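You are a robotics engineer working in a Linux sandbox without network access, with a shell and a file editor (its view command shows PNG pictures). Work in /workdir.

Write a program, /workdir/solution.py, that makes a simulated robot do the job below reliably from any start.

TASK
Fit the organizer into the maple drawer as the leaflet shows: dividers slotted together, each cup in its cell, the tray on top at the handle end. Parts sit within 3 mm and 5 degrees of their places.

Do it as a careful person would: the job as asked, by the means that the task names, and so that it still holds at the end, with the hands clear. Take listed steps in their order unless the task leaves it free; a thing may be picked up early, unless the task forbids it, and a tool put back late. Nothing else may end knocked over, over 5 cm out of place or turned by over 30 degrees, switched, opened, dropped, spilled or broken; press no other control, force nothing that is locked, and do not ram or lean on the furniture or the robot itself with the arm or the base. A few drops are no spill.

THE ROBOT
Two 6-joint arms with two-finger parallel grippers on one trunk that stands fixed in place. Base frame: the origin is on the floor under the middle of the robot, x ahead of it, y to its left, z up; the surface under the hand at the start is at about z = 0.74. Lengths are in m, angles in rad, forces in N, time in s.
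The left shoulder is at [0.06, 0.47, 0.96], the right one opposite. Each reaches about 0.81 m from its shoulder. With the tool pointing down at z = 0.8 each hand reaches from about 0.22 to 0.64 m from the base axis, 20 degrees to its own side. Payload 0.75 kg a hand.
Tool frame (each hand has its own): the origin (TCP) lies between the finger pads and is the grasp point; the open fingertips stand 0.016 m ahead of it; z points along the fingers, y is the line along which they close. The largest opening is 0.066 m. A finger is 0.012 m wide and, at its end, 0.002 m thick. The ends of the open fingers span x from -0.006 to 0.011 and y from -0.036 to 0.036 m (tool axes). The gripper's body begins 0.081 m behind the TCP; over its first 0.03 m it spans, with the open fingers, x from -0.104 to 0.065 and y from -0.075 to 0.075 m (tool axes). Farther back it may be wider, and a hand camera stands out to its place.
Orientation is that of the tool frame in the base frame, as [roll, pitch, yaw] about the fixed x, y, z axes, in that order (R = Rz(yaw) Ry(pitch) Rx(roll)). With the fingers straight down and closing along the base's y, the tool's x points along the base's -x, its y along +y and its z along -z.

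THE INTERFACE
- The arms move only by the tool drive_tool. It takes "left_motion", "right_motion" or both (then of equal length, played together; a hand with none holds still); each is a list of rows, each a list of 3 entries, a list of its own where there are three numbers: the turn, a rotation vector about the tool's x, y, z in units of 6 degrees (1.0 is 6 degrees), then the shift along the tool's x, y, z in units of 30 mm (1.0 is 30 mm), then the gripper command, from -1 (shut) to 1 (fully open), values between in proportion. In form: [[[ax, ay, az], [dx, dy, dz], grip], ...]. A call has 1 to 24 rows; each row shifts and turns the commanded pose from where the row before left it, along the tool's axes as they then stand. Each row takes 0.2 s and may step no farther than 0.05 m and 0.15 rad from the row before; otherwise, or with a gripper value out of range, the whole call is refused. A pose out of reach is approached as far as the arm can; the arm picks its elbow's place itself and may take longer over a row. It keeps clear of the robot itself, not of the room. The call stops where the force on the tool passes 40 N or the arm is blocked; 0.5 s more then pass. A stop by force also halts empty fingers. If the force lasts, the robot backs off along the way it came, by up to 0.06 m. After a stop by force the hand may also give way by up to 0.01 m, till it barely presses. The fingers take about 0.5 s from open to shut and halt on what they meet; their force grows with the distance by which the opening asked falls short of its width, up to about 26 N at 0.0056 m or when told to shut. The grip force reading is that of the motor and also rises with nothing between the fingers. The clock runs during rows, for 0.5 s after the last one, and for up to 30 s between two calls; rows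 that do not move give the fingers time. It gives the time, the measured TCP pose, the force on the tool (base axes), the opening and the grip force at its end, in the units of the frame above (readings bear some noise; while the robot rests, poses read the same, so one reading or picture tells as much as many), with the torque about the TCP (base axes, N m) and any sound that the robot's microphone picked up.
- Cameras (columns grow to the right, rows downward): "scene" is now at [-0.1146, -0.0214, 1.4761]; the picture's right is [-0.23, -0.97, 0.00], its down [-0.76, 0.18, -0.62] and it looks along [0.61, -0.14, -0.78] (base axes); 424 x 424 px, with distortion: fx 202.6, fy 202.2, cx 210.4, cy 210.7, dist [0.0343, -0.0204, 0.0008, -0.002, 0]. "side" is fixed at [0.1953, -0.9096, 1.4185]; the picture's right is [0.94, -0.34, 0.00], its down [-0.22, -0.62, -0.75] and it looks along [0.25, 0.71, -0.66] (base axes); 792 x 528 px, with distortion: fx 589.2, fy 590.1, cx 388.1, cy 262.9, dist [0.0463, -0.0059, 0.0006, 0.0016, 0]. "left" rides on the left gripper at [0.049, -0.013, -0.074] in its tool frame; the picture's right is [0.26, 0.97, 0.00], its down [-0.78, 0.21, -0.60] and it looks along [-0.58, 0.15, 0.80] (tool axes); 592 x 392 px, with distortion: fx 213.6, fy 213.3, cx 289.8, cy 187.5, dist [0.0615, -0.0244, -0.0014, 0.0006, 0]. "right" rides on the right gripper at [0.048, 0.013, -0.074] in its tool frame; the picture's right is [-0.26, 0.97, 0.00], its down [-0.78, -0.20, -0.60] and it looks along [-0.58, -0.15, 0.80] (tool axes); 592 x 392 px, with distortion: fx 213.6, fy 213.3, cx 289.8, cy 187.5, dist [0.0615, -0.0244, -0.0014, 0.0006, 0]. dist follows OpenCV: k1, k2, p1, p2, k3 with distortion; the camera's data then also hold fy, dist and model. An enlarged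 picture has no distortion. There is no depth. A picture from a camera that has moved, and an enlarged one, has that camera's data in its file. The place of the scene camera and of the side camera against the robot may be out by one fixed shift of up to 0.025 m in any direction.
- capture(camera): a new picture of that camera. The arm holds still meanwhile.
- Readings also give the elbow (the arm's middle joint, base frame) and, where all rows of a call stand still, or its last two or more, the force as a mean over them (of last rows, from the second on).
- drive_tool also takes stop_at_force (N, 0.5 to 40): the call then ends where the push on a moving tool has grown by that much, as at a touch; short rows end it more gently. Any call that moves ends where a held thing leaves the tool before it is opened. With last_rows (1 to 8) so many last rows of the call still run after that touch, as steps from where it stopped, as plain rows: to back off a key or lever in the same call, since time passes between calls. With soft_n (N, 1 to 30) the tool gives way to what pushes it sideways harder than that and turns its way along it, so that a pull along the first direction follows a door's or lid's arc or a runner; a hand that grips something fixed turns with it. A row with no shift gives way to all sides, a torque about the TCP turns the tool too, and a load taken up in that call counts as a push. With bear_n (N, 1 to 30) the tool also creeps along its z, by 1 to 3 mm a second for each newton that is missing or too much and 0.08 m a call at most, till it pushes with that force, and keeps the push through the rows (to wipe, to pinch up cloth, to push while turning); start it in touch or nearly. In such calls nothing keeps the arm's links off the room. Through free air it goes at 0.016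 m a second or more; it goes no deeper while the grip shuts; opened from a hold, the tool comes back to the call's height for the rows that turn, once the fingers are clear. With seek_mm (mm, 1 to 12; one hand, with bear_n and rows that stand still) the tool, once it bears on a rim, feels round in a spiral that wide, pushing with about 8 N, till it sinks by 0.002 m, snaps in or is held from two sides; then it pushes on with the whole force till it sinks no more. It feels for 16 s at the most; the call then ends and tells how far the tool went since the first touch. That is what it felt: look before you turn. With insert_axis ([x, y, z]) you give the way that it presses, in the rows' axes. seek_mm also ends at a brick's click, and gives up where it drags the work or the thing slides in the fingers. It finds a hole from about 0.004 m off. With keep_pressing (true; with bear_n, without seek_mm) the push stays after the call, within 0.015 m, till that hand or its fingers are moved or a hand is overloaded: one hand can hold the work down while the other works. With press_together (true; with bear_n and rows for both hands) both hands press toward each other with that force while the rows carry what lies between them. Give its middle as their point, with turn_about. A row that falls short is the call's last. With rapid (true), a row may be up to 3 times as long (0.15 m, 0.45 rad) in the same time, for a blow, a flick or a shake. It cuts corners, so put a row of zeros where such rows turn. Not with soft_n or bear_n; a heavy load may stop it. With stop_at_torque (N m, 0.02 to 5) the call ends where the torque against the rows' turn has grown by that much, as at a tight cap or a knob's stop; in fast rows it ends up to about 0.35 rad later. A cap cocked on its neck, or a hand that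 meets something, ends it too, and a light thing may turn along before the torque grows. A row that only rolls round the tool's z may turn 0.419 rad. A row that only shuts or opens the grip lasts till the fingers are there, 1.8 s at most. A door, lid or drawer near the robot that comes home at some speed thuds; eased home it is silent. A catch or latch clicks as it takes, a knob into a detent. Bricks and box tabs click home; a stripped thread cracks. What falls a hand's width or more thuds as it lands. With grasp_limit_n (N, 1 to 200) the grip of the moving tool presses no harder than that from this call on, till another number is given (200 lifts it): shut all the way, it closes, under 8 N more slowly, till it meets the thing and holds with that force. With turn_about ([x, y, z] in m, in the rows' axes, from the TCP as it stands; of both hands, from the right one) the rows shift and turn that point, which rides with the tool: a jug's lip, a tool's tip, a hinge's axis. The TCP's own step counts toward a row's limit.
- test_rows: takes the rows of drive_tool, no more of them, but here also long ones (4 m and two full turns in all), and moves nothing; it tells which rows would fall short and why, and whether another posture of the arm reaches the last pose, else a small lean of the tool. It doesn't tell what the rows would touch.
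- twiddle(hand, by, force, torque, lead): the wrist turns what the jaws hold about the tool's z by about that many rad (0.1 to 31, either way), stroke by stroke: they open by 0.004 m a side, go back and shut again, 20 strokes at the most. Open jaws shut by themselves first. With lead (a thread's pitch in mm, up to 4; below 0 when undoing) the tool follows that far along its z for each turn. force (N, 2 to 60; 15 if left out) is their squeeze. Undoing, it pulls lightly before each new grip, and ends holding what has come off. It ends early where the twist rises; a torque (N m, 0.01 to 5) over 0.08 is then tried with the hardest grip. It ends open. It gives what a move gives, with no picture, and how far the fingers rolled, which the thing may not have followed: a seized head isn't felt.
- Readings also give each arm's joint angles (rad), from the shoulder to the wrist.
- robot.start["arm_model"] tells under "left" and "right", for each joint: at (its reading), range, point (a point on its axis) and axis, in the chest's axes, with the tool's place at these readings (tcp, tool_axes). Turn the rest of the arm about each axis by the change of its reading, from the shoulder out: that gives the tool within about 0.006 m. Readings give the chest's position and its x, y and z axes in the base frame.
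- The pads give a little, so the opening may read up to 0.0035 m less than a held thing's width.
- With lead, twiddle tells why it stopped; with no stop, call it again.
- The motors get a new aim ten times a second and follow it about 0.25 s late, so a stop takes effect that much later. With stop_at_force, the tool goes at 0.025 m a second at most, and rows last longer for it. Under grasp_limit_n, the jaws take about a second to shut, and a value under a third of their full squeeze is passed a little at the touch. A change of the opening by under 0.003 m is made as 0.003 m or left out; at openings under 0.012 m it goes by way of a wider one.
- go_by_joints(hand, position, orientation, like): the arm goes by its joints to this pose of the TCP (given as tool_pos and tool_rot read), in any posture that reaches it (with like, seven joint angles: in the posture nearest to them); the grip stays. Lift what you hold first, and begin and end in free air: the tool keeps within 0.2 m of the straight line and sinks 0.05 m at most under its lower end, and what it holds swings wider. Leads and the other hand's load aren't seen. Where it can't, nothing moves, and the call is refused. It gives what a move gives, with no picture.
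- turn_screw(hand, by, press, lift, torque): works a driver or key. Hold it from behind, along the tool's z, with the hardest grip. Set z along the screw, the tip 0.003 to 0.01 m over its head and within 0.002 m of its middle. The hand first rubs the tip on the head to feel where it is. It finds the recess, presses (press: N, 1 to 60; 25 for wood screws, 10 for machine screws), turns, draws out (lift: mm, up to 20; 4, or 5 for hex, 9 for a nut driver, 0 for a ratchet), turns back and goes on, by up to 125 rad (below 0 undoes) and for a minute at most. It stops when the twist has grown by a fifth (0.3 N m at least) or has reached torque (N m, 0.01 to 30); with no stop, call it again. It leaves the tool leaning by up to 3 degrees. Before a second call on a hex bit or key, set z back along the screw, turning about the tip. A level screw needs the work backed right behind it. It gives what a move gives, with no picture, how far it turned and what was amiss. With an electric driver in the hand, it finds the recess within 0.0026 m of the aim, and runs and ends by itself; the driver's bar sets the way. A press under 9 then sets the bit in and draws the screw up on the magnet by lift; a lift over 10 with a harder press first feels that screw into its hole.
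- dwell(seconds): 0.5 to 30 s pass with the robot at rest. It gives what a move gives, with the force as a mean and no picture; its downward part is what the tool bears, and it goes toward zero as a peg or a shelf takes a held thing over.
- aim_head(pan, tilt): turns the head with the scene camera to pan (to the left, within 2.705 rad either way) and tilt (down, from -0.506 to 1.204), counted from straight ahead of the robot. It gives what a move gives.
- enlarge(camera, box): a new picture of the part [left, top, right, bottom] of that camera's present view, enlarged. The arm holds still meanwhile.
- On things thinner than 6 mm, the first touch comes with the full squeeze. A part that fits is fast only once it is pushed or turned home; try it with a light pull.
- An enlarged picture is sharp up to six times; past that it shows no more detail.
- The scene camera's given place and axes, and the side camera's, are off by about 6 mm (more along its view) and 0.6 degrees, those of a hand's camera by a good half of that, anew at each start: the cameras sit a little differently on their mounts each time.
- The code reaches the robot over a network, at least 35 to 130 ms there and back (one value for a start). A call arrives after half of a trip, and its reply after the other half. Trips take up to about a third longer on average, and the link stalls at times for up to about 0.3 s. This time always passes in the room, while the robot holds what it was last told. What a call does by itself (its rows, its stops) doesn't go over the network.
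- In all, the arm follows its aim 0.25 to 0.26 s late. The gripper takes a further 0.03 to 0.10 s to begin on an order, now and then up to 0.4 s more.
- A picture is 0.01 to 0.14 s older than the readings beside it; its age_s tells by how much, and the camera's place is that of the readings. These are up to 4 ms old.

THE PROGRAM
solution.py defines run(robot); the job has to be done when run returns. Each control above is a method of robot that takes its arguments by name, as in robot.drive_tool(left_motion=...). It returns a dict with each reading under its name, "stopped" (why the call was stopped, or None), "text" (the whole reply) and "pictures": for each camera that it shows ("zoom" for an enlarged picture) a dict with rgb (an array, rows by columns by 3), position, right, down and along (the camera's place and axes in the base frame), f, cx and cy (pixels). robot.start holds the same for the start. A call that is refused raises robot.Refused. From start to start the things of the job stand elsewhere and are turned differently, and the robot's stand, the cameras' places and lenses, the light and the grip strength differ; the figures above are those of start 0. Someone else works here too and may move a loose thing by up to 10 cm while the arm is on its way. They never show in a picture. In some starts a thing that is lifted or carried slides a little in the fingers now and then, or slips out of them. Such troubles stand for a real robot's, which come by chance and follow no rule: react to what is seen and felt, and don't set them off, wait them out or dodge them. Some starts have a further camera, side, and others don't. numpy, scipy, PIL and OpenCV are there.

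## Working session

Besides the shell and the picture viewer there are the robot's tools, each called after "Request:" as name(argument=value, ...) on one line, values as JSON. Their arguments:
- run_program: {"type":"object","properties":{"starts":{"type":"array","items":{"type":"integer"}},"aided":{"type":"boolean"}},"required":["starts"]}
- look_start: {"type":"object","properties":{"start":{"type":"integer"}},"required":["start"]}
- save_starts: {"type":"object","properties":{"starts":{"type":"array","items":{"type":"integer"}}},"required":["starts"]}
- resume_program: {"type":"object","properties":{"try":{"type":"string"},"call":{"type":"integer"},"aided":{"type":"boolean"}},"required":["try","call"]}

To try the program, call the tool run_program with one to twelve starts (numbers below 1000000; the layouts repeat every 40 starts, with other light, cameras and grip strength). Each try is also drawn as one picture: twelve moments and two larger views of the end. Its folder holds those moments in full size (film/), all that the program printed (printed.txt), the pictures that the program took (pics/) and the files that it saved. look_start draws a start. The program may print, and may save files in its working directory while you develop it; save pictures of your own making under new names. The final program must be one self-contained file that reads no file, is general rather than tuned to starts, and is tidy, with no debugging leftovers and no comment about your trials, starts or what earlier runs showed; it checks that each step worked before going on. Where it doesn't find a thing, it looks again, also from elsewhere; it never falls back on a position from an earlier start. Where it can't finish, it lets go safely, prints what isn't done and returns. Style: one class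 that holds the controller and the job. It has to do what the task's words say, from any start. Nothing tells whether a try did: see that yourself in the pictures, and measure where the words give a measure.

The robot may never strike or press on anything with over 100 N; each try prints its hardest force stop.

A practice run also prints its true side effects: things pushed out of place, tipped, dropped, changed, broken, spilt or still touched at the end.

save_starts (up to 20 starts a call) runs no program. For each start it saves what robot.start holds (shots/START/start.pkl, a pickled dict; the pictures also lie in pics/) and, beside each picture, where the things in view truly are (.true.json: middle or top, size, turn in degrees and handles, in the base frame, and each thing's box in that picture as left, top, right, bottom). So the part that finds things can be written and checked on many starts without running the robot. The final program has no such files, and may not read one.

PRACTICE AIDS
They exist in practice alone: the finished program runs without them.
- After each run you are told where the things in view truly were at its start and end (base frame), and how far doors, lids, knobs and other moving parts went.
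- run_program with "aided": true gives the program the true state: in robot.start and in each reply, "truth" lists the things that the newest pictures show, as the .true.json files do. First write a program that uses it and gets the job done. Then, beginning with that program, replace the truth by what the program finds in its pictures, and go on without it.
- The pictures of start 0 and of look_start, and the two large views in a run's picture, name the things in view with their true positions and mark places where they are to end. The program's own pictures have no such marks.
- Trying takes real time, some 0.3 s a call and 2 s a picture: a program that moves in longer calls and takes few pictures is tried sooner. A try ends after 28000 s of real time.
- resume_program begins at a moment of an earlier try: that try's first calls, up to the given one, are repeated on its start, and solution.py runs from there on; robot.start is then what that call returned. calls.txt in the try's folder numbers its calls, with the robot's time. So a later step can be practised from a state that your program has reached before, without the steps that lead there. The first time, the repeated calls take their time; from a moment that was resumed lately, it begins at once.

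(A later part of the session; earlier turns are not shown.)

```bash
cd /workdir && cat src/e_job.py | head -330
```

```text
    # ------------------------------------------------------------ finding the things

    def sightings(self, name, view):
        """Bunches of poses at which a lost thing may be, the likeliest first, each with whether it has fallen."""
        kind, last = self.kind[name], self.pose(name)
        group = [(shape, inv(last) @ pose) for shape, pose in self.bodies([name, *self.riders(name)])]
        handled = name in PLAN and not np.allclose(last, frame(TABLE_MIDDLE))
        if handled and np.linalg.norm(self.miss(name)[:2]) < 0.05:
            yield [self.nearest_place(name)], False
        for fallen in (False, True) if handled or name in PLAN and self.attempt else (False,):
            above = overhead(view, self.bodies(self.known(*STANDS) if fallen else self.known()), SHAPES[kind].material[0])
            area, found = STANDS.get(kind, WORK_AREA), []
            if handled:
                area = (last[:2, 3:] + np.array([-0.085, 0.085]) * (self.attempt + 1)).clip(area[:, :1], area[:, 1:])
            for attitude in attitudes(kind, fallen):
                turns = np.arange(0, 360 / (1 if fallen else SYMMETRY[kind]), 10 if "cup" in name else 3) * DEG
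                placed = [(shape, attitude @ pose) for shape, pose in group]
                found += [(score, pose @ attitude) for score, pose in scan(above, placed, area, turns)]
            for poses in spots(found):
                yield poses, fallen

    def locate(self, name, view):
        """Searches a view for a lost thing, and takes the likeliest places under a closer look with every camera."""
        names, shape, best = [name, *self.riders(name)], SHAPES[self.kind[name]], (FOUND, None)
        for poses, fallen in self.sightings(name, view):
            self.attend(poses[0][:3, 3])
            before, guesses, points = self.estimate(), [], []
            for pose, rise in product(poses, (0.0, 0.05) if fallen else (0.0,)):
                ray = view.pose[:3, 3] - pose[:3, 3]
                pose = frame(ray * rise / ray[2]) @ pose
                middle = apply(pose, shape.corners).mean(0)
                doubt = spread([5, 5, 25 if fallen else 5], 12 if fallen else 6), pointing(middle, middle - ray)
                guesses.append(partial(self.set, name, None, pose, *([spread([25, 25, 0.3], [0.05, 0.05, 3])] if name in STANDS else doubt)))
                points.append(apply(pose @ inv(self.pose(name)), self.corners(*names)))
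            share = self.weigh(self.close_ups(np.vstack(points)), names, guesses, 40 if fallen else 14)[name]
            if self.corners(name)[:, 2].min() > TABLE_Z - 6 * MM:
                if share > (FOUND if name in STANDS else SURE):
                    self.lost.remove(name)
                    return
                best = max(best, (share, self.pose(name)), key=lambda entry: entry[0])
            self.restore(before)
        if best[1] is not None:
            self.set(name, None, best[1], spread(3, 3))
            self.lost.remove(name)

    def survey(self, *wanted):
        """Looks for the lost things; for the wanted ones also with the hands' cameras."""
        for camera in self.eyes:
            if self.lost & set(wanted):
                self.attend(np.mean([self.pose(name)[:3, 3] for name in self.lost & set(wanted)], 0))
                view = self.view(camera, self.panorama() if camera == "scene" else self.shoot(camera))
                for name in self.kind:
                    if name in self.lost and (name in wanted or camera == "scene" and len(self.eyes) > 1):
                        self.locate(name, view)
        if self.lost & set(wanted):
            raise RuntimeError("no sight of the " + " or the ".join(self.lost & set(wanted)))

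    def calibrate(self, hand):
        """Looks at the drawer from several postures, which shows the errors of the joints and of the camera."""
        side, centre = 1 if hand == "left" else -1, self.pose("drawer")[:3, 3]
        stay = partial(self.loosen, "drawer", np.zeros(6))
        self.attend(centre)
        shares = [self.weigh({hand: self.shoot(hand)}, ["drawer"], [stay])["drawer"]]
        for x, y, z, roll in ((0.34, 0.28, 1.04, 1.7), (0.50, 0.22, 1.04, 0.0), (0.45, 0.04, 1.0, 0.9), (0.32, 0.05, 1.0, -2.0)):
            posture = self.joints(hand, pointing((x, side * y - 0.06, z), centre))
            posture[5] = -side * roll
            if np.isfinite(strain(self.chain[hand], posture)):
                self.travel(hand, posture)
                shares.append(self.weigh({hand: self.shoot(hand)}, ["drawer"], [stay])["drawer"])
        self.retire(hand)
        if sorted(shares)[1] < FOUND:
            self.forget("drawer")
            raise RuntimeError("the hand's camera doesn't see the drawer where it should")
        self.eyes.append(hand)

    def prepare(self):
        """Finds the drawer, and sets the cameras right by it."""
        if self.eyes == ["scene"]:
            self.robot.aim_head(pan=-0.12 + 0.2 * np.sin(2 * self.attempt), tilt=0.85)
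            self.set("scene camera", None, camera_pose(self.shoot("scene")), spread(15, 0.5))
        self.survey("drawer")
        if self.eyes == ["scene"]:
            behind = self.corners("drawer")
            self.keep_out[2:] = [block((behind[:, 0].max() + 0.07, 2), behind[:, 1].mean() + np.array([-0.3, 0.3]), (0, 1.02))]
        for hand in HANDS:
            if hand not in self.eyes:
                self.calibrate(hand)

    # ------------------------------------------------------------ planning

    def rate(self, name, hand, pose, grasps, spare=0.0):
        """What each grasp would cost this hand with the part at this pose."""
        tools = pose @ grasps.pose
        stops = np.array([tools, tools @ BACK_OFF, lifted(tools, TABLE_Z + CARRY - pose[2, 3])])
        cost = strain(self.chain[hand], self.joints(hand, stops)).mean(0)
        for opening in set(grasps.opening):
            chosen = np.isfinite(cost) & (grasps.opening == opening)
            points, room = gripper_points(hand, opening)
            gap = (distance(apply(tools[chosen], points), self.obstacles(name), 0.014) - room).min(1) + spare
            cost[chosen] += np.where(gap > 0, (np.maximum(6 * MM - gap, 0) / (4 * MM)) ** 2, np.inf)
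        return cost

    def puts(self, name, hand, grasps, spare=0.0):
        """For each grasp, the cost of the best way to put the part in, and the pose at which it is let go."""
        kind, place = PLAN[name]
        places, costs = [], []
        # Where the hand can't go all the way, the part is let slide down the rest.
        for short, extra in ((0, 0), (0.022, 8), (0.031, 14))[:1 if kind == "tray" else 3]:
            if np.min(costs, initial=np.inf) > extra - 4:
                places += alike(kind, lifted(place, short))
                costs += [self.rate(name, hand, self.pose("drawer") @ pose, grasps, spare) + extra for pose in places[len(costs):]]
        return np.min(costs, 0) + grasps.cost, np.array(places)[np.argmin(costs, 0)]

    def meeting(self, name, holds):
        """The easiest pose in the air at which both hands can hold the part ({hand: tool in the part's frame})."""
        left, right = (apply(holds[hand] @ inv(self.chain[hand].tool), self.chain[hand].points[4]) for hand in HANDS)
        across = Rotation.align_vectors([[0, 1, 0]], [left - right])[0].as_matrix()
        turns = Rotation.from_euler("yxz", list(product(range(0, 360, 15), (-20, 0, 20), (-40, -20, 0, 20, 40))), degrees=True)
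        poses = np.array([frame(-turn @ (left + right) / 2, turn) for turn in turns.as_matrix() @ across])
        places = np.array([frame(place) for place in product((0.3, 0.38), (-0.08, 0, 0.08), (1.05, 1.12, 1.19))])
        poses = (places[:, None] @ poses).reshape(-1, 4, 4)
        corners = apply(poses, SHAPES[self.kind[name]].corners)
        poses = poses[(corners[..., 2].min(1) > TABLE_Z + CARRY + 0.03) & (np.abs(corners[..., 0] - 0.4).max(1) < 0.18)]
        cost = 5 * (poses[:, 2, 3] - TABLE_Z - CARRY)
        for hand, hold in holds.items():
            cost += strain(self.chain[hand], self.joints(hand, np.array([poses @ hold, poses @ hold @ BACK_OFF]))).mean(0)
            cost += 1 + (poses @ hold)[:, 2, 2]
        return (cost.min(), poses[cost.argmin()]) if len(cost) else (np.inf, None)

    def exchange(self, name, giver, firsts, first_costs, second_costs, best):
        """The cheapest hand-over from one of the giver's grasps to one of the other hand's, if it beats the best plan so far."""
        hand, seconds = PARTNER[giver], self.grasps[self.kind[name]]
        if first_costs.min() + second_costs.min() + HAND_OVER_COST >= best.cost:
            return best
        mine = cheapest(first_costs, 400, best.cost - HAND_OVER_COST - second_costs.min())
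        theirs = cheapest(second_costs, 1000 if len(first_costs) == 1 else 60, best.cost - HAND_OVER_COST - first_costs.min())
        costs = crowding(hand, pick(seconds, theirs), pick(firsts, mine)) + second_costs[theirs, None] + first_costs[mine]
        pairs = [(row[j] + HAND_OVER_COST, mine[j], k) for k, row in zip(theirs, costs) for j in cheapest(row, 3)]
        for cost, j, k in sorted(pairs)[:12]:
            if cost < best.cost:
                more, pose = self.meeting(name, {giver: firsts.pose[j], hand: seconds.pose[k]})
                if cost + 0.5 * more < best.cost:
                    best = Record(cost=cost + 0.5 * more, hand=giver, grasp=pick(firsts, j), second=pick(seconds, k), meeting=pose)
        return best

    def plan(self, name):
        """Chooses the hand and grasp that take a part to its place, with hand-overs on the way if that is better."""
        grasps, holder = self.grasps[self.kind[name]], self.parent[name]
        if holder in HANDS:
            starts = {holder: (self.holding(holder), np.zeros(1))}
        else:
            # Each new attempt favours other grasps.
            whim = np.random.default_rng(self.attempt).exponential(2 * self.attempt, len(grasps.cost))
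            starts = {hand: (grasps, self.rate(name, hand, self.pose(name), grasps) + whim) for hand in HANDS}
        best, puts = Record(cost=np.inf), cache(lambda hand: self.puts(name, hand, grasps))

        def onward(hand, hand_overs):
            """The cost from each grasp of this hand to the end, with so many hand-overs still to come."""
            if not hand_overs:
                return puts(hand)[0]
            later = onward(PARTNER[hand], hand_overs - 1)
            few = cheapest(later, 12)
            costs = crowding(PARTNER[hand], pick(grasps, few), grasps) + later[few, None]
            return costs.min(0, initial=np.inf) + grasps.cost + 3 * HAND_OVER_COST

        for hand, (own, picks) in starts.items():
            costs, places = self.puts(name, hand, own, 2 * MM) if hand == holder else puts(hand)
            k = np.argmin(picks + costs)
            if picks[k] + costs[k] < best.cost:
                best = Record(cost=picks[k] + costs[k], hand=hand, grasp=pick(own, k), place=places[k], meeting=None)
        for more, (giver, (own, picks)) in product(range(3), starts.items()):
            picks = picks + 0.5 * own.cost + 2 * (giver == holder)
            if picks.min() + HAND_OVER_COST * (1 + 3 * more) < best.cost:
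                best = self.exchange(name, giver, own, picks, onward(PARTNER[giver], more), best)
        if not np.isfinite(best.cost):
            if holder in HANDS:
                self.set_down(name)
            if self.parent[name] is None:
                self.forget(name)
            raise RuntimeError("no way to carry it")
        return best

    # ------------------------------------------------------------ handling

    def holding(self, hand):
        """The grasp that a hand has, as it truly turned out."""
        hold = inv(self.local[self.riders(hand)[0]])
        return Record(pose=hold[None], opening=np.array([self.grip[hand].opening]), cost=np.zeros(1))

    def slip(self, name, doubt, slide=0.0, swing=0.0):
        """Supposes that a part has slid along its length and swung between the fingers, give or take `doubt` (mm)."""
        pads = self.pose(self.parent[name]) @ frame(FINGERTIP / 2)
        pose = pads @ frame(axes=rot([0, swing, 0])) @ inv(pads) @ self.pose(name) @ frame(np.eye(3)[int(name == "tray")] * slide)
        self.local[name] = inv(self.pose(self.parent[name])) @ pose
        self.loosen(name, doubt * spread([1, 0.1, 1], [0.25, 1.2, 0.15]), pads)

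    def confirm(self, name):
        """Makes sure that a part is still where it is taken to be, or else follows it. Gives how far it has moved."""
        parent, before = self.parent[name], self.pose(name)
        if parent in HANDS:
            self.watch(name)
        else:
            names = [parent, *self.riders(parent)] if parent else [name]
            shares = self.look(names, [partial(self.loosen, names[0], spread([shift, shift, 0], [0, 0, shift / 2])) for shift in (0.3, 15)])
            self.require(shares, {name: FAINT, names[0]: CONFIRMED})
        return offset(before, self.pose(name))

    def require(self, shares, least):
        """Gives up a thing of which the pictures show too little."""
        for name in sorted(least, key=least.get, reverse=True):
            if shares[name] < least[name]:
                self.forget(name)
                raise RuntimeError(f"the {name} isn't where it was")

    def grasp(self, name, hand, grasp):
        """Closes a hand on a part, wherever that is."""
        self.jaws(hand, grasp.opening)
        self.travel(hand, self.joints(hand, self.pose(name) @ grasp.pose @ BACK_OFF))
        for back, tolerance in ((0.03, (2, 4)), (0.0, (1.3, 2.5)), (0.0, (2, 4))):
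            if np.linalg.norm(self.confirm(name) / spread(12, 10)) > 1:
                raise RuntimeError("it has moved")
            self.steer(hand, self.pose(name) @ grasp.pose @ frame((0, 0, -back)), apply(self.pose(hand), FINGERTIP[None]), tolerance, 3)
        self.jaws(hand, 0.0)
        if self.width[hand] < EMPTY or abs(self.width[hand] - grasp.width) > 4 * MM:
            self.jaws(hand, grasp.opening)
            raise RuntimeError("the fingers didn't close on it")
        # The fingers bring the part to their middle and square it up.
        seen = offset(np.eye(4), inv(self.pose(hand)) @ self.pose(name) @ grasp.pose) * [1, 0, 1, 0, 1, 0]
        pose = self.pose(hand) @ nudge(np.eye(4), seen) @ inv(grasp.pose)
        self.set(name, hand, pose, spread([1, 0.5, 1], [1.8, 1.5, 1]), self.pose(hand) @ frame(FINGERTIP))
        self.grip[hand] = grasp

    def hand_over(self, name, plan):
        giver = plan.hand
        self.travel(giver, self.joints(giver, plan.meeting @ inv(self.local[name])))
        self.watch(name)
        self.grasp(name, PARTNER[giver], plan.second)
        self.jaws(giver, self.grip[giver].opening)
        self.retire(giver)

    def watch(self, name, *others):
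        """Measures how a part lies in the hand."""
        names = [name, *others]
        pictures = self.close_ups(self.corners(*names))
        shares = self.weigh(pictures, names, [partial(self.slip, name, doubt) for doubt in (1.5, 10)])
        if min(shares.values()) < CONFIRMED:
            before = self.estimate()
            self.loosen("drawer", spread([8, 8, 0], [0, 0, 2]))
            guesses = [partial(self.slip, name, 8, slide, swing) for slide in (0, -0.03, 0.03) for swing in (0, -0.4, 0.4, -0.8, 0.8)]
            wide = self.weigh(pictures, names, guesses)
            if min(wide.values()) > FOUND:
                return
            self.restore(before)
        self.require(shares, dict.fromkeys(others, CONFIRMED))
        if shares[name] < FAINT:
            raise RuntimeError("it isn't seen in the hand")

    def foot(self, name):
        """The height in the drawer of the highest corner of a part's underside."""
        return apply(inv(self.pose("drawer")), self.corners(name)[::2])[:, 2].max()

    def tool(self, name, place, height, twist=np.zeros(6)):
        """The tool's pose that has a held part over its place at this height, nudged by a twist in the drawer's axes."""
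        return self.pose("drawer") @ nudge(lifted(place, height - place[2, 3]), twist) @ inv(self.local[name])

    def enter(self, name, place, height):
        """Takes a part that just fits between two walls past their tops: one end first, and that against its wall."""
        hand, ends = self.parent[name], SHAPES[self.kind[name]].corners.max()
        lead = np.array([-1.0, 0, 0] if self.kind[name] == "long" else [0, 1.0, 0])
        pitch = np.cross(UP, lead) * 0.008 / ends
        self.steer(hand, self.tool(name, place, 0.088, np.r_[-0.005 * lead, pitch]), self.corners(name), (2, 3), 3)
        self.move(hand, self.tool(name, place, 0.069, np.r_[-0.005 * lead, pitch]))
        for level, shift, tilt in ((0.069, 0.003, 1), (height, 0.003, 0), (height, 0, 0)):
            self.move(hand, self.tool(name, place, level, np.r_[shift * lead, tilt * pitch]), 0.04, free=False)

    def put(self, name, place):
        """Lowers a held part into its place. Where it catches on the walls or the liner, it is raised and aimed anew."""
        hand, cup = self.parent[name], "cup" in name
        heights = np.maximum((CARRY, LINER_TOP + 0.009, LINER_TOP - 0.012), place[2, 3])[:2 if name == "tray" else 3]
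        self.attend(apply(self.pose("drawer"), place[:3, 3] + 0.06 * UP), [PARTNER[hand]])
        self.travel(hand, self.joints(hand, self.tool(name, place, CARRY)))
        self.watch(name, "drawer")
        stage, misses = 0, 0
        while stage < len(heights) - 1:
            aside = np.r_[place[:3, 1], 0, 0, 0] * (0, 0, 1.5 * MM, -1.5 * MM)[misses]
            if stage or cup:
                self.steer(hand, self.tool(name, place, heights[stage], aside), self.corners(name), (1.2 if cup else 0.9, 3), 6)
                self.move(hand, self.tool(name, place, heights[stage + 1], aside), 0.04, free=not stage)
            else:
                self.enter(name, place, heights[1])
            self.watch(name, "drawer")
            if self.foot(name) < heights[stage + 1] + 0.007:
                stage += 1
                continue
            misses += 1
            if misses > 3:
                raise RuntimeError("it keeps catching")
            self.move(hand, self.tool(name, place, heights[stage]), free=False)
            self.watch(name, "drawer")
        with suppress(RuntimeError):
            self.lower(name, place)
        if self.parent[name] == hand:
            self.let_go(name, "drawer")

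    def lower(self, name, place):
        """Sets a part that has entered its place down, step by step; where it binds, it goes no further."""
        hand, divider = self.parent[name], self.kind[name] in DIVIDERS
        for height in place[2, 3] + np.array([20, 10, 0] if divider else [7, 0.5]) * MM:
            if height < self.foot(name) - 2 * MM:
                self.move(hand, self.tool(name, place, height), 0.03, free=False)
                self.watch(name, "drawer")
                if self.foot(name) > height + 5 * MM:
                    break
            if height > place[2, 3] + MM and not divider:
                self.steer(hand, self.tool(name, place, height), self.corners(name), (0.9, 2), 5)

    def let_go(self, name, parent):
        hand = self.parent[name]
        self.set(name, parent, self.pose(name), spread(1.5, 1.5))
        self.jaws(hand, self.grip[hand].opening)
        self.retire(hand)

    def press(self, name):
        """Presses a divider that sticks in its slots down at its higher end."""
        pose = self.pose(name)
        touches = make_touches(self.kind[name], np.sign(pose[2, 0]))
        costs = {hand: self.rate(name, hand, pose, touches) + touches.cost for hand in HANDS}
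        hand = min(HANDS, key=lambda hand: costs[hand].min())
        if not np.isfinite(costs[hand].min()):
```

```bash
cd /workdir && cat src/e_job.py | tail -n +331; cat src/z_dev.py
```

```text
            raise RuntimeError("no way to press it down")
        goal, depth = pose @ touches.pose[costs[hand].argmin()], self.foot(name) - PLAN[name][1][2, 3]
        self.jaws(hand, 0.0)
        self.travel(hand, self.joints(hand, lifted(goal, 0.05)))
        self.steer(hand, lifted(goal, 0.008), apply(self.pose(hand), FINGERTIP[None]), (1, 3))
        self.move(hand, lifted(goal, -depth - 0.012), 0.02, free=False)
        self.move(hand, lifted(goal, 0.03))
        self.retire(hand)

    def set_down(self, name):
        """Stands a held part on the nearest free spot of the table."""
        hand, shape = self.parent[name], SHAPES[self.kind[name]]
        self.lift(hand)
        places = [flat(x, y, TABLE_Z + 3 * MM, yaw * np.pi / 4) for x in (0.38, 0.46, 0.54) for y in np.arange(-0.6, 0.5, 0.05) for yaw in range(8)]
        for place in sorted(places, key=lambda place: np.linalg.norm(offset(self.pose(name), place) / spread(100, 60))):
            free = distance(apply(place, shape.points[::8]) + 0.03 * UP, self.obstacles(name)).min() > 0.02
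            if free and self.rate(name, hand, place, self.holding(hand))[0] < 6:
                self.travel(hand, self.joints(hand, lifted(place, CARRY) @ inv(self.local[name])))
                self.move(hand, place @ inv(self.local[name]), 0.05, free=False)
                self.let_go(name, None)
                return

    # ------------------------------------------------------------ the job

    def nearest_place(self, name):
        """Of the poses in which a part looks right, the one that it is nearest to."""
        places = self.pose("drawer") @ alike(*PLAN[name])
        return min(places, key=lambda place: np.linalg.norm(offset(place, self.pose(name))[3:]))

    def miss(self, name):
        return offset(self.nearest_place(name), self.pose(name))

    def over_place(self, name):
        """Whether a part is in the drawer and true to its place, height apart. A divider's slots see to the last millimetres."""
        miss = self.miss(name)
        return (self.parent[name] == "drawer" and abs(miss[5]) < 4 * DEG
                and np.linalg.norm(miss[:2]) < (7 if self.kind[name] in DIVIDERS else 2.7) * MM)

    def seated(self, name):
        return self.over_place(name) and self.foot(name) < PLAN[name][1][2, 3] + 3 * MM

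    def stuck(self, name):
        """Whether a divider is in its slots, but not down."""
        return self.kind[name] in DIVIDERS and self.over_place(name) and self.foot(name) < LINER_TOP - 3 * MM

    def inspect(self, *names):
        """Measures with every camera how parts sit in the drawer."""
        self.attend(self.corners(*names).mean(0))
        pictures = self.close_ups(self.corners("drawer"))
        for name in names:
            place = self.nearest_place(name)
            play = spread([0.4, 0.4, 1.5], [1, 0.5, 0.15]) if self.kind[name] in DIVIDERS else spread([2.5, 2.5, 1], [1, 1, 2.5])
            guesses = [partial(self.set, name, "drawer", place, play), partial(self.loosen, name, play),
                       partial(self.set, name, "drawer", lifted(place, 0.015), play + spread([3, 3, 12], 4))]
            self.require(self.weigh(pictures, [name, "drawer"], guesses), {"drawer": CONFIRMED, name: CONFIRMED})

    def install(self, name):
        """Takes a part from wherever it is to its place."""
        self.survey("drawer", name, self.parent[name])
        if self.parent[name] is None and np.linalg.norm(self.miss(name)[:2]) < 0.01:
            self.set(name, "drawer", self.pose(name), spread(1, 1))
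        elif self.stuck(name):
            self.press(name)
        else:
            if self.parent[name] not in HANDS:
                self.attend(self.pose(name)[:3, 3])
                self.confirm(name)
                plan = self.plan(name)
                self.grasp(name, plan.hand, plan.grasp)
            for _ in range(4):
                self.lift(self.parent[name])
                plan = self.plan(name)
                if plan.meeting is None:
                    self.put(name, plan.place)
                    break
                self.hand_over(name, plan)
        if self.parent[name] == "drawer":
            self.inspect(name)

    def undone(self):
        return [name for name in PLAN if not self.seated(name)]

    def work(self):
        tries, checked = Counter(), False
        while not checked:
            name = "drawer" if len(self.eyes) < 3 else next(iter(self.undone()), "last look")
            self.attempt = tries[name]
            tries[name] += 1
            if self.attempt == TRIES:
                break
            try:
                if name == "drawer":
                    self.prepare()
                elif name in PLAN:
                    self.install(name)
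                else:
                    self.survey("drawer")
                    self.inspect(*list(PLAN)[2:])  # the long dividers lie locked under the others
                    checked = not self.undone()
            except (RuntimeError, self.robot.Refused) as trouble:
                print(f"{name}: {trouble}")
                for hand in HANDS:
                    with suppress(RuntimeError):
                        if not self.riders(hand):
                            self.retire(hand)
        for hand in HANDS:
            with suppress(RuntimeError):
                for name in self.riders(hand):
                    self.set_down(name)
                self.retire(hand)
        print("Not done: " + ", ".join(self.undone()) if self.undone() else "Every part is in its place.")


def run(robot):
    Fitter(robot).work()


# ======================= development only
import pickle, time, traceback, sys, os
np.set_printoptions(suppress=True, linewidth=220, precision=2)
_LOG = open('dev.txt', 'w')
_STATE = Record(calls=0, truth=None, n=0, t=0, fits=[], moves=[], snaps=[], looks=[])
def dlog(*a):
    print(f'[{_STATE.calls}]', *a, file=_LOG, flush=True)
def _bare(r): return {a: (b if a != 'pictures' else {c: {d: e for d, e in p.items() if d != 'rgb'} for c, p in b.items()}) for a, b in r.items()}
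class _Rec:
    def __init__(s, robot):
        s._r = robot; s.start = robot.start; s.Refused = robot.Refused; s.log = []
    def __getattr__(s, name):
        def call(**k):
            r = getattr(s._r, name)(**k); _STATE.calls += 1
            if r.get('truth') and r.get('pictures'): _STATE.truth = r['truth']
            _STATE.t = r.get('time_s', _STATE.t); _STATE.reply = r
            for p in (r.get('pictures') or {}).values(): p['call'] = _STATE.calls
            s.log.append((name, k, _bare(r)))
            odd = [l for l in r.get('text', '').split('\n') if any(w in l for w in ('reach', 'short', 'sound', 'heard', 'thud'))]
            if r.get('stopped') or odd: dlog('REPLY', name, r.get('stopped'), '|', odd)
            return r
        return call
_KIND = {'maple drawer case': 'drawer', 'long divider': 'long', 'cross divider': 'cross', 'blue organizer cup': 'blue', 'white organizer cup': 'white', 'sliding top tray': 'tray', 'divider board': 'rack'}
def _wrap(name, after=None, before=None):
    old = getattr(Fitter, name)
    def new(self, *a, **k):
        t0 = time.time(); pre = before(self, *a, **k) if before else None
        r = old(self, *a, **k)
        if after: after(self, r, time.time() - t0, pre, *a, **k)
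        return r
    setattr(Fitter, name, new)
def _tw(t): return str(np.round(t / spread(1, 1), 1))
def _short(n): return ''.join(w[0] for w in n.split()) if ' ' in n else n
_fit = fit
def fit(view, *a, **k):
    r = _fit(view, *a, **k); _STATE.fits.append(r)
    return r
def _draw(v, r):
    scale = 1.5 if v.rgb.shape[1] < 700 else 1
    im = cv2.resize(v.rgb[..., ::-1], None, fx=scale, fy=scale, interpolation=cv2.INTER_CUBIC)
    m = cv2.resize(v.free.astype(np.uint8), None, fx=scale, fy=scale, interpolation=cv2.INTER_NEAREST)
    cv2.drawContours(im, cv2.findContours(m, cv2.RETR_LIST, cv2.CHAIN_APPROX_SIMPLE)[0], -1, (255, 128, 0), 1)
    if r is not None:
        for u, n, g in zip(r.edges.pixel, r.edges.normal, r.good):
            t = n[::-1] * [1, -1]; a = (u + .5 - 2 * t) * scale - .5; b = (u + .5 + 2 * t) * scale - .5
            cv2.line(im, tuple((a * 16).astype(int).tolist()), tuple((b * 16).astype(int).tolist()), (0, 255, 0) if g else (0, 0, 255), 1, cv2.LINE_AA, 4)
    return im
def _true(self, n):
    if not _STATE.truth: return ''
    T = _STATE.truth['things'] if isinstance(_STATE.truth, dict) else _STATE.truth
    c = self.corners(n).mean(0) if n != 'drawer' else apply(self.pose(n), np.array([-.0275, 0, .05]))
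    t = min((t for t in T if _KIND.get(t['name']) == self.kind[n]), key=lambda t: np.linalg.norm(c - t['centre']), default=None)
    return '' if t is None else f" vs truth {np.round((c - t['centre']) * 1e3).astype(int)} tilt {t.get('tilt')}"
def _rel(self, n):
    if n in PLAN and 'drawer' not in self.lost:
        t = offset(np.eye(4), inv(self.nearest_place(n)) @ self.pose(n))
        if np.abs(t[:2]).max() < .03:
            J = adjoint(inv(self.pose(n))) @ (self.influence(n) - self.influence('drawer'))
            return ' rel ' + _tw(t) + ' sd ' + str(np.round(np.sqrt(np.diag(J @ self.covariance @ J.T)) / spread(1, 1), 1))
    return ''
def _m0(self, *a, **k): _STATE.fits = []
def _m1(self, r, dt, pre, camera, view, names, *a, **k):
    f = _STATE.fits[-1] if _STATE.fits[-1] is not None and names[0] in r[1] else _STATE.fits[0]
    _STATE.looks.append((camera, view, f, r, self.local))
_wrap('measure', _m1, _m0)
ESTIMATE = ('parent', 'local', 'slack', 'covariance')
def _snap(self): return deepcopy({k: vars(self)[k] for k in (*ESTIMATE, 'angles', 'width', 'lost', 'eyes', 'keep_out', 'grip', 'opening', 'focus', 'attempt')})
def _w0(self, pictures, names, *a, **k):
    _STATE.looks = []; return _snap(self)
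def _w1(self, r, dt, pre, pictures, names, guesses, *a, **k):
    n = names[0]; L = _STATE.looks; m = max(len(pictures), 1); chosen = sorted(min((L[i:i + m] for i in range(0, len(L), m)), key=lambda g: np.abs(g[-1][4][n] - self.local[n]).sum(), default=[]), key=lambda l: ['scene', 'left', 'right'].index(l[0]))
    merits = [round(sum(l[3][1].get(x, 0) for l in L[i:i + m] for x in [n, *self.riders(n)])) for i in range(0, len(L), m)]
    if chosen:
        ims = [_draw(v, f) for _, v, f, _, _ in chosen]; H = max(i.shape[0] for i in ims)
        cv2.imwrite(f'fit{_STATE.calls:03d}.jpg', np.hstack([cv2.copyMakeBorder(i, 0, H - i.shape[0], 0, 0, 0) for i in ims]), [cv2.IMWRITE_JPEG_QUALITY, 80])
    dlog(f'  look {dt:.1f}s', ' | '.join(c + ' ' + ' '.join(f'{_short(x)}:{s[0]:.2f}/{s[1]}' for x, s in list(rr[0].items())) for c, _, f, rr, _ in chosen).replace('drawer', 'D').replace('scene', 'S').replace('left', 'L').replace('right', 'R'), f'= {r[n]:.2f}',
         merits, 'inn', _tw(offset(np.eye(4), inv(pre['local'][n]) @ self.local[n])) if n not in self.lost else np.round(self.pose(n)[:3, 3], 3), _rel(self, n), _true(self, n))
    _STATE.snaps.append(dict(call=_STATE.calls, names=list(names), pre=pre, post=_snap(self), pictures={c: {d: e for d, e in p.items() if d != 'rgb'} for c, p in pictures.items()}))
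_wrap('weigh', _w1, _w0)
def _f1(self, r, dt, pre, hand, postures, *a, **k):
    c = self.chain[hand]; e = offset(forward(c, postures[-1]), forward(c, self.angles[hand]))
    dlog(f'    mv {hand[0]} n{len(postures)} d{np.linalg.norm(forward(c, postures[-1])[:3, 3] - forward(c, pre)[:3, 3]) * 1e3:.1f} err', np.round(e[:3] * 1e3, 1), 'q', np.round((self.angles[hand] - postures[-1]) * 1e3).astype(int), 'w', self.width[hand])
    _STATE.moves.append((hand, pre, postures[-1], self.angles[hand], len(postures), _STATE.calls, _STATE.t))
_wrap('follow', _f1, lambda self, hand, *a, **k: self.angles[hand].copy())
def _g(g):
    T = g.pose
    return f'tip {np.round(apply(T, FINGERTIP) * 1e3)} z {np.round(T[:3, 2], 2)} w {getattr(g, "width", 0) * 1e3:.0f}'
_wrap('plan', lambda self, r, dt, pre, name: dlog(f'PLAN {name} {dt:.1f}s cost {r.cost:.1f}', r.hand, _g(r.grasp), f'z {r.place[2, 3]:.3f}' if r.meeting is None else f'> {_g(r.second)} at {np.round(r.meeting[:3, 3], 2)}'))
for _n in ('grasp', 'hand_over', 'put', 'calibrate', 'press', 'locate', 'install', 'inspect', 'set_down', 'forget', 'enter', 'let_go'):
    _wrap(_n, None, lambda self, *a, _n=_n, **k: dlog(_n.upper(), [x for x in a if isinstance(x, (str, bool))], f't={_STATE.t}'))
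_wrap('locate', None, lambda self, name, view: _STATE.snaps.append(dict(call=_STATE.calls, locate=name, pre=_snap(self))))
_wrap('calibrate', lambda self, r, dt, pre, hand: dlog('  slack', np.round(self.slack[hand] * 1e3), 'mount', _tw(offset(self.mount[hand], self.local[hand + ' camera'])), 'trim', np.round(self.trim[hand] * 1e3).tolist()))
_wrap('jaws', lambda self, r, dt, pre, hand, o: dlog('    jaws', hand, round(o, 3), self.width[hand]))
_wrap('travel', lambda self, r, dt, pre, hand, goal: dlog(f'    travel {hand} {dt:.1f}s', np.round(goal, 2)))
_print = print
def print(*a, **k):
    _print(*a, **k)
    if 'file' not in k:
        dlog('PRINT', *a); _STATE.n += 1
        if _STATE.n == _LIMIT: raise KeyError('dev abort')
_LIMIT = 7
def run(robot):
    rec = _Rec(robot); t0 = time.time(); c0 = time.process_time()
    f = Fitter(rec)
    try: f.work()
    except Exception:
        dlog(traceback.format_exc()); _print(traceback.format_exc()[-600:])
    finally:
        print('real', round(time.time() - t0), 'cpu', round(time.process_time() - c0), 'calls', _STATE.calls, 'sim', _STATE.t)
        pickle.dump(dict(log=rec.log, moves=_STATE.moves, snaps=_STATE.snaps, start=_bare(robot.start)), open('log.pkl', 'wb'))
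```

View /workdir/start0/pics/000_side.png

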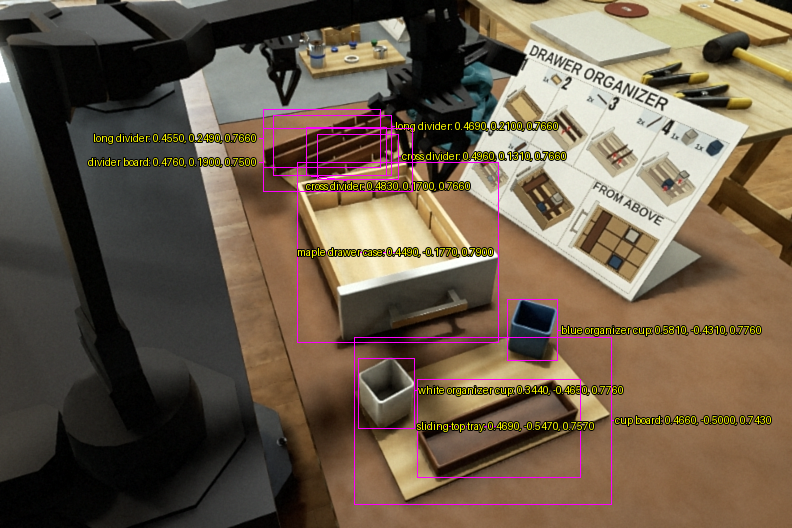

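```bash
cd /workdir && cat dev/ed.py dev/lib.py dev/t34.py dev/t36.py; ls runs; ls runs/016* | head -30
```

```text
def sub(fn,a,b,n=1):
    s=open(fn).read(); assert s.count(a)==n,(fn,a,s.count(a)); open(fn,'w').write(s.replace(a,b))
def between(fn,a,b,new):
    s=open(fn).read(); i=s.index(a); j=s.index(b,i); open(fn,'w').write(s[:i]+new+s[j:])
A,B,W,C,D,J,Z=['/workdir/src/'+x for x in ('a_geom.py','b_vision.py','b_wsearch.py','c_arm.py','d_robot.py','e_job.py','z_dev.py')]
import sys,json,glob,pickle,time,os
sys.path.insert(0,'/workdir')
from mos import mosaic
open('/tmp/sol_lib.py','w').write(''.join(open(_f).read() for _f in sorted(glob.glob('/workdir/src/[a-y]_*.py'))))
exec(compile(open('/tmp/sol_lib.py').read(),'/tmp/sol_lib.py','exec'))
ESTIMATE = ('parent', 'local', 'slack', 'covariance')
np.set_printoptions(suppress=True,linewidth=200,precision=3)
def load(fn):
    p=json.load(open(fn[:-4]+'.json')); p['rgb']=cv2.imread(fn)[...,::-1].copy(); return p
KIND={'maple drawer case':'drawer','long divider':'long','cross divider':'cross','blue organizer cup':'blue','white organizer cup':'white','sliding top tray':'tray','divider board':'rack'}
def tposes(things):
    out=[]
    for t in things:
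        k=KIND.get(t['name'])
        if not k: continue
        y=np.radians(t['yaw']+(90 if k=='rack' else 0)); T=flat(*t['centre'][:2],t['centre'][2]-t['size'][2]/2,y)
        if k=='drawer': T=T@frame([.0275,0,0])
        out.append((k,T))
    return out
def truth(s):
    T={}
    for f in glob.glob(f'/workdir/shots/{s%40}/pics/*.true.json'):
        for t in json.load(open(f))['things']: T[(t['name'],tuple(t['centre']))]=t
    o=tposes([T[k] for k in sorted(T)])
    if not any(k=='rack' for k,_ in o):
        d=[T for k,T in o if k in('long','cross')]; R=d[0].copy(); R[:3,3]=np.mean([T[:3,3] for T in d],0); R[2,3]=.74; o.append(('rack',R))
    return o
def draw(v,r,scale=2):
    im=cv2.resize(v.rgb[...,::-1],None,fx=scale,fy=scale,interpolation=cv2.INTER_CUBIC)
    m=cv2.resize(v.free.astype(np.uint8),None,fx=scale,fy=scale,interpolation=cv2.INTER_NEAREST)
    cs,_=cv2.findContours(m,cv2.RETR_LIST,cv2.CHAIN_APPROX_SIMPLE); cv2.drawContours(im,cs,-1,(255,128,0),1)
    if r is not None:
      for u,n,g in zip(r.edges.pixel,r.edges.normal,r.good):
        t=n[::-1]*[1,-1]; a=(u+.5-2*t)*scale-.5;b=(u+.5+2*t)*scale-.5
        cv2.line(im,tuple((a*16).astype(int).tolist()),tuple((b*16).astype(int).tolist()),(0,255,0) if g else (0,0,255),1,cv2.LINE_AA,4)
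    return im
def staged(s):
    """A Fitter with the true layout of a start, arms at rest."""
    st=pickle.load(open(f'/workdir/shots/{s}/start.pkl','rb')); f=Fitter(Record(start=st)); t=dict(truth(s))
    for h in HANDS: f.angles[h]=inverse(f.chain[h], pointing(WATCH_FROM[h], (0.5, -0.08, TABLE_Z)))
    for n in ('drawer','rack','white cup','blue cup','tray'): f.set(n,None,t[f.kind[n]],spread(1,1))
    f.lost=set(); behind=f.corners('drawer')
    f.keep_out[2:] = [block((behind[:, 0].max() + 0.07, 2), behind[:, 1].mean() + np.array([-0.3, 0.3]), (0, 1.02))]
    return f
def gdesc(g):
    T=g.pose; p=apply(T,FINGERTIP)*1e3
    return f'({p[0]:.0f},{p[1]:.0f} l{np.degrees(np.arcsin(T[0,2]+T[1,2])):.0f} w{g.width*1e3:.0f})'
class Run:
    def __init__(s,d):
        s.d=d='/workdir/runs/'+d; s.L=L=pickle.load(open(d+'/log.pkl','rb')); st=L['start']
        for c,p in st['pictures'].items(): p['rgb']=cv2.imread(f'{d}/pics/000_{c}.png')
        s.f=Fitter(Record(start=st)); s.snaps=L['snaps']
        fs=sorted((f for f in glob.glob(d+'/pics/*.png') if not os.path.basename(f).startswith('000')),key=lambda f:int(os.path.basename(f).split('_')[0]))
        s.files=dict(zip([i+1 for i,l in enumerate(L['log']) if l[2].get('pictures')],fs))
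    def pic(s,n):
        p=next(iter(s.L['log'][n-1][2]['pictures'].values())); return dict(p,rgb=cv2.imread(s.files[n])[...,::-1].copy())
    def at(s,call,which='pre'):
        sn=[x for x in s.snaps if x['call']==call and 'names' in x][0]; vars(s.f).update(deepcopy(sn[which]))
        return s.f,{c:s.pic(p['call']) for c,p in sn['pictures'].items()},sn['names']
from lib import *
for s in map(int,sys.argv[1:]):
    f=staged(s); t0=time.time(); out=[]
    for n in PLAN:
        o=''
        try:
            p=f.plan(n); o=f'{p.cost:.1f}:'+p.hand[0]+gdesc(p.grasp); k=0
            while p.meeting is not None and k<4:
                k+=1; h=PARTNER[p.hand]; f.set(n,h,f.pose(h)@inv(p.second.pose),spread(1,1)); f.grip[h]=p.second; o+='>'+gdesc(p.second)
                f.set_down=lambda n: None
                p=f.plan(n)
            o+='LOOP' if p.meeting is not None else '^' if p.place[2,3]>PLAN[n][1][2,3]+.01 else ''
        except RuntimeError: o+='NONE'
        out.append(o); f.lost=set()
        f.set(n,'drawer',f.pose('drawer')@PLAN[n][1],spread(1,1))
    print(s,f'{time.time()-t0:.0f}s',' '.join(out),flush=True)
from lib import *
for s in map(int,sys.argv[1:]):
  f=staged(s); T=f.pose('drawer')
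  for dx,yaw in ((0,0),(33,0),(33,-10),(33,10)):
    f=staged(s)
    f.set('drawer',None,nudge(T,np.r_[-dx*MM,0,0,0,0,yaw*DEG]),spread(1,1)); out=[]
    for name in PLAN:
        g=f.grasps[f.kind[name]]
        out.append('/'.join(f'{f.puts(name,hand,g)[0].min():.1f}' for hand in HANDS))
        f.set(name,'drawer',f.pose('drawer')@PLAN[name][1],spread(1,1))
    print(s,T[:2,3],dx,yaw,*out,flush=True)
003_start14
004_start0
005_start0
006_start10
006_start11
007_start10
008_start0
008_start16
010_start0
010_start13
010_start14
010_start19
010_start2
010_start28
010_start37
010_start4
011_start4
012_start4
013_start0
013_start11
013_start31
013_start4
014_start0
014_start11
014_start31
014_start4
015_start0
015_start11
015_start31
015_start4
016_start13
016_start17
016_start34
016_start7
runs/016_start13:
calls.txt
dev.txt
film
film.png
fit009.jpg
fit010.jpg
fit012.jpg
fit014.jpg
fit016.jpg
fit019.jpg
fit021.jpg
fit024.jpg
fit026.jpg
fit028.jpg
fit031.jpg
fit042.jpg
fit047.jpg
fit052.jpg
fit056.jpg
fit061.jpg
fit066.jpg
fit072.jpg
fit076.jpg
fit082.jpg
fit088.jpg
fit092.jpg
fit097.jpg
fit107.jpg
fit115.jpg
```

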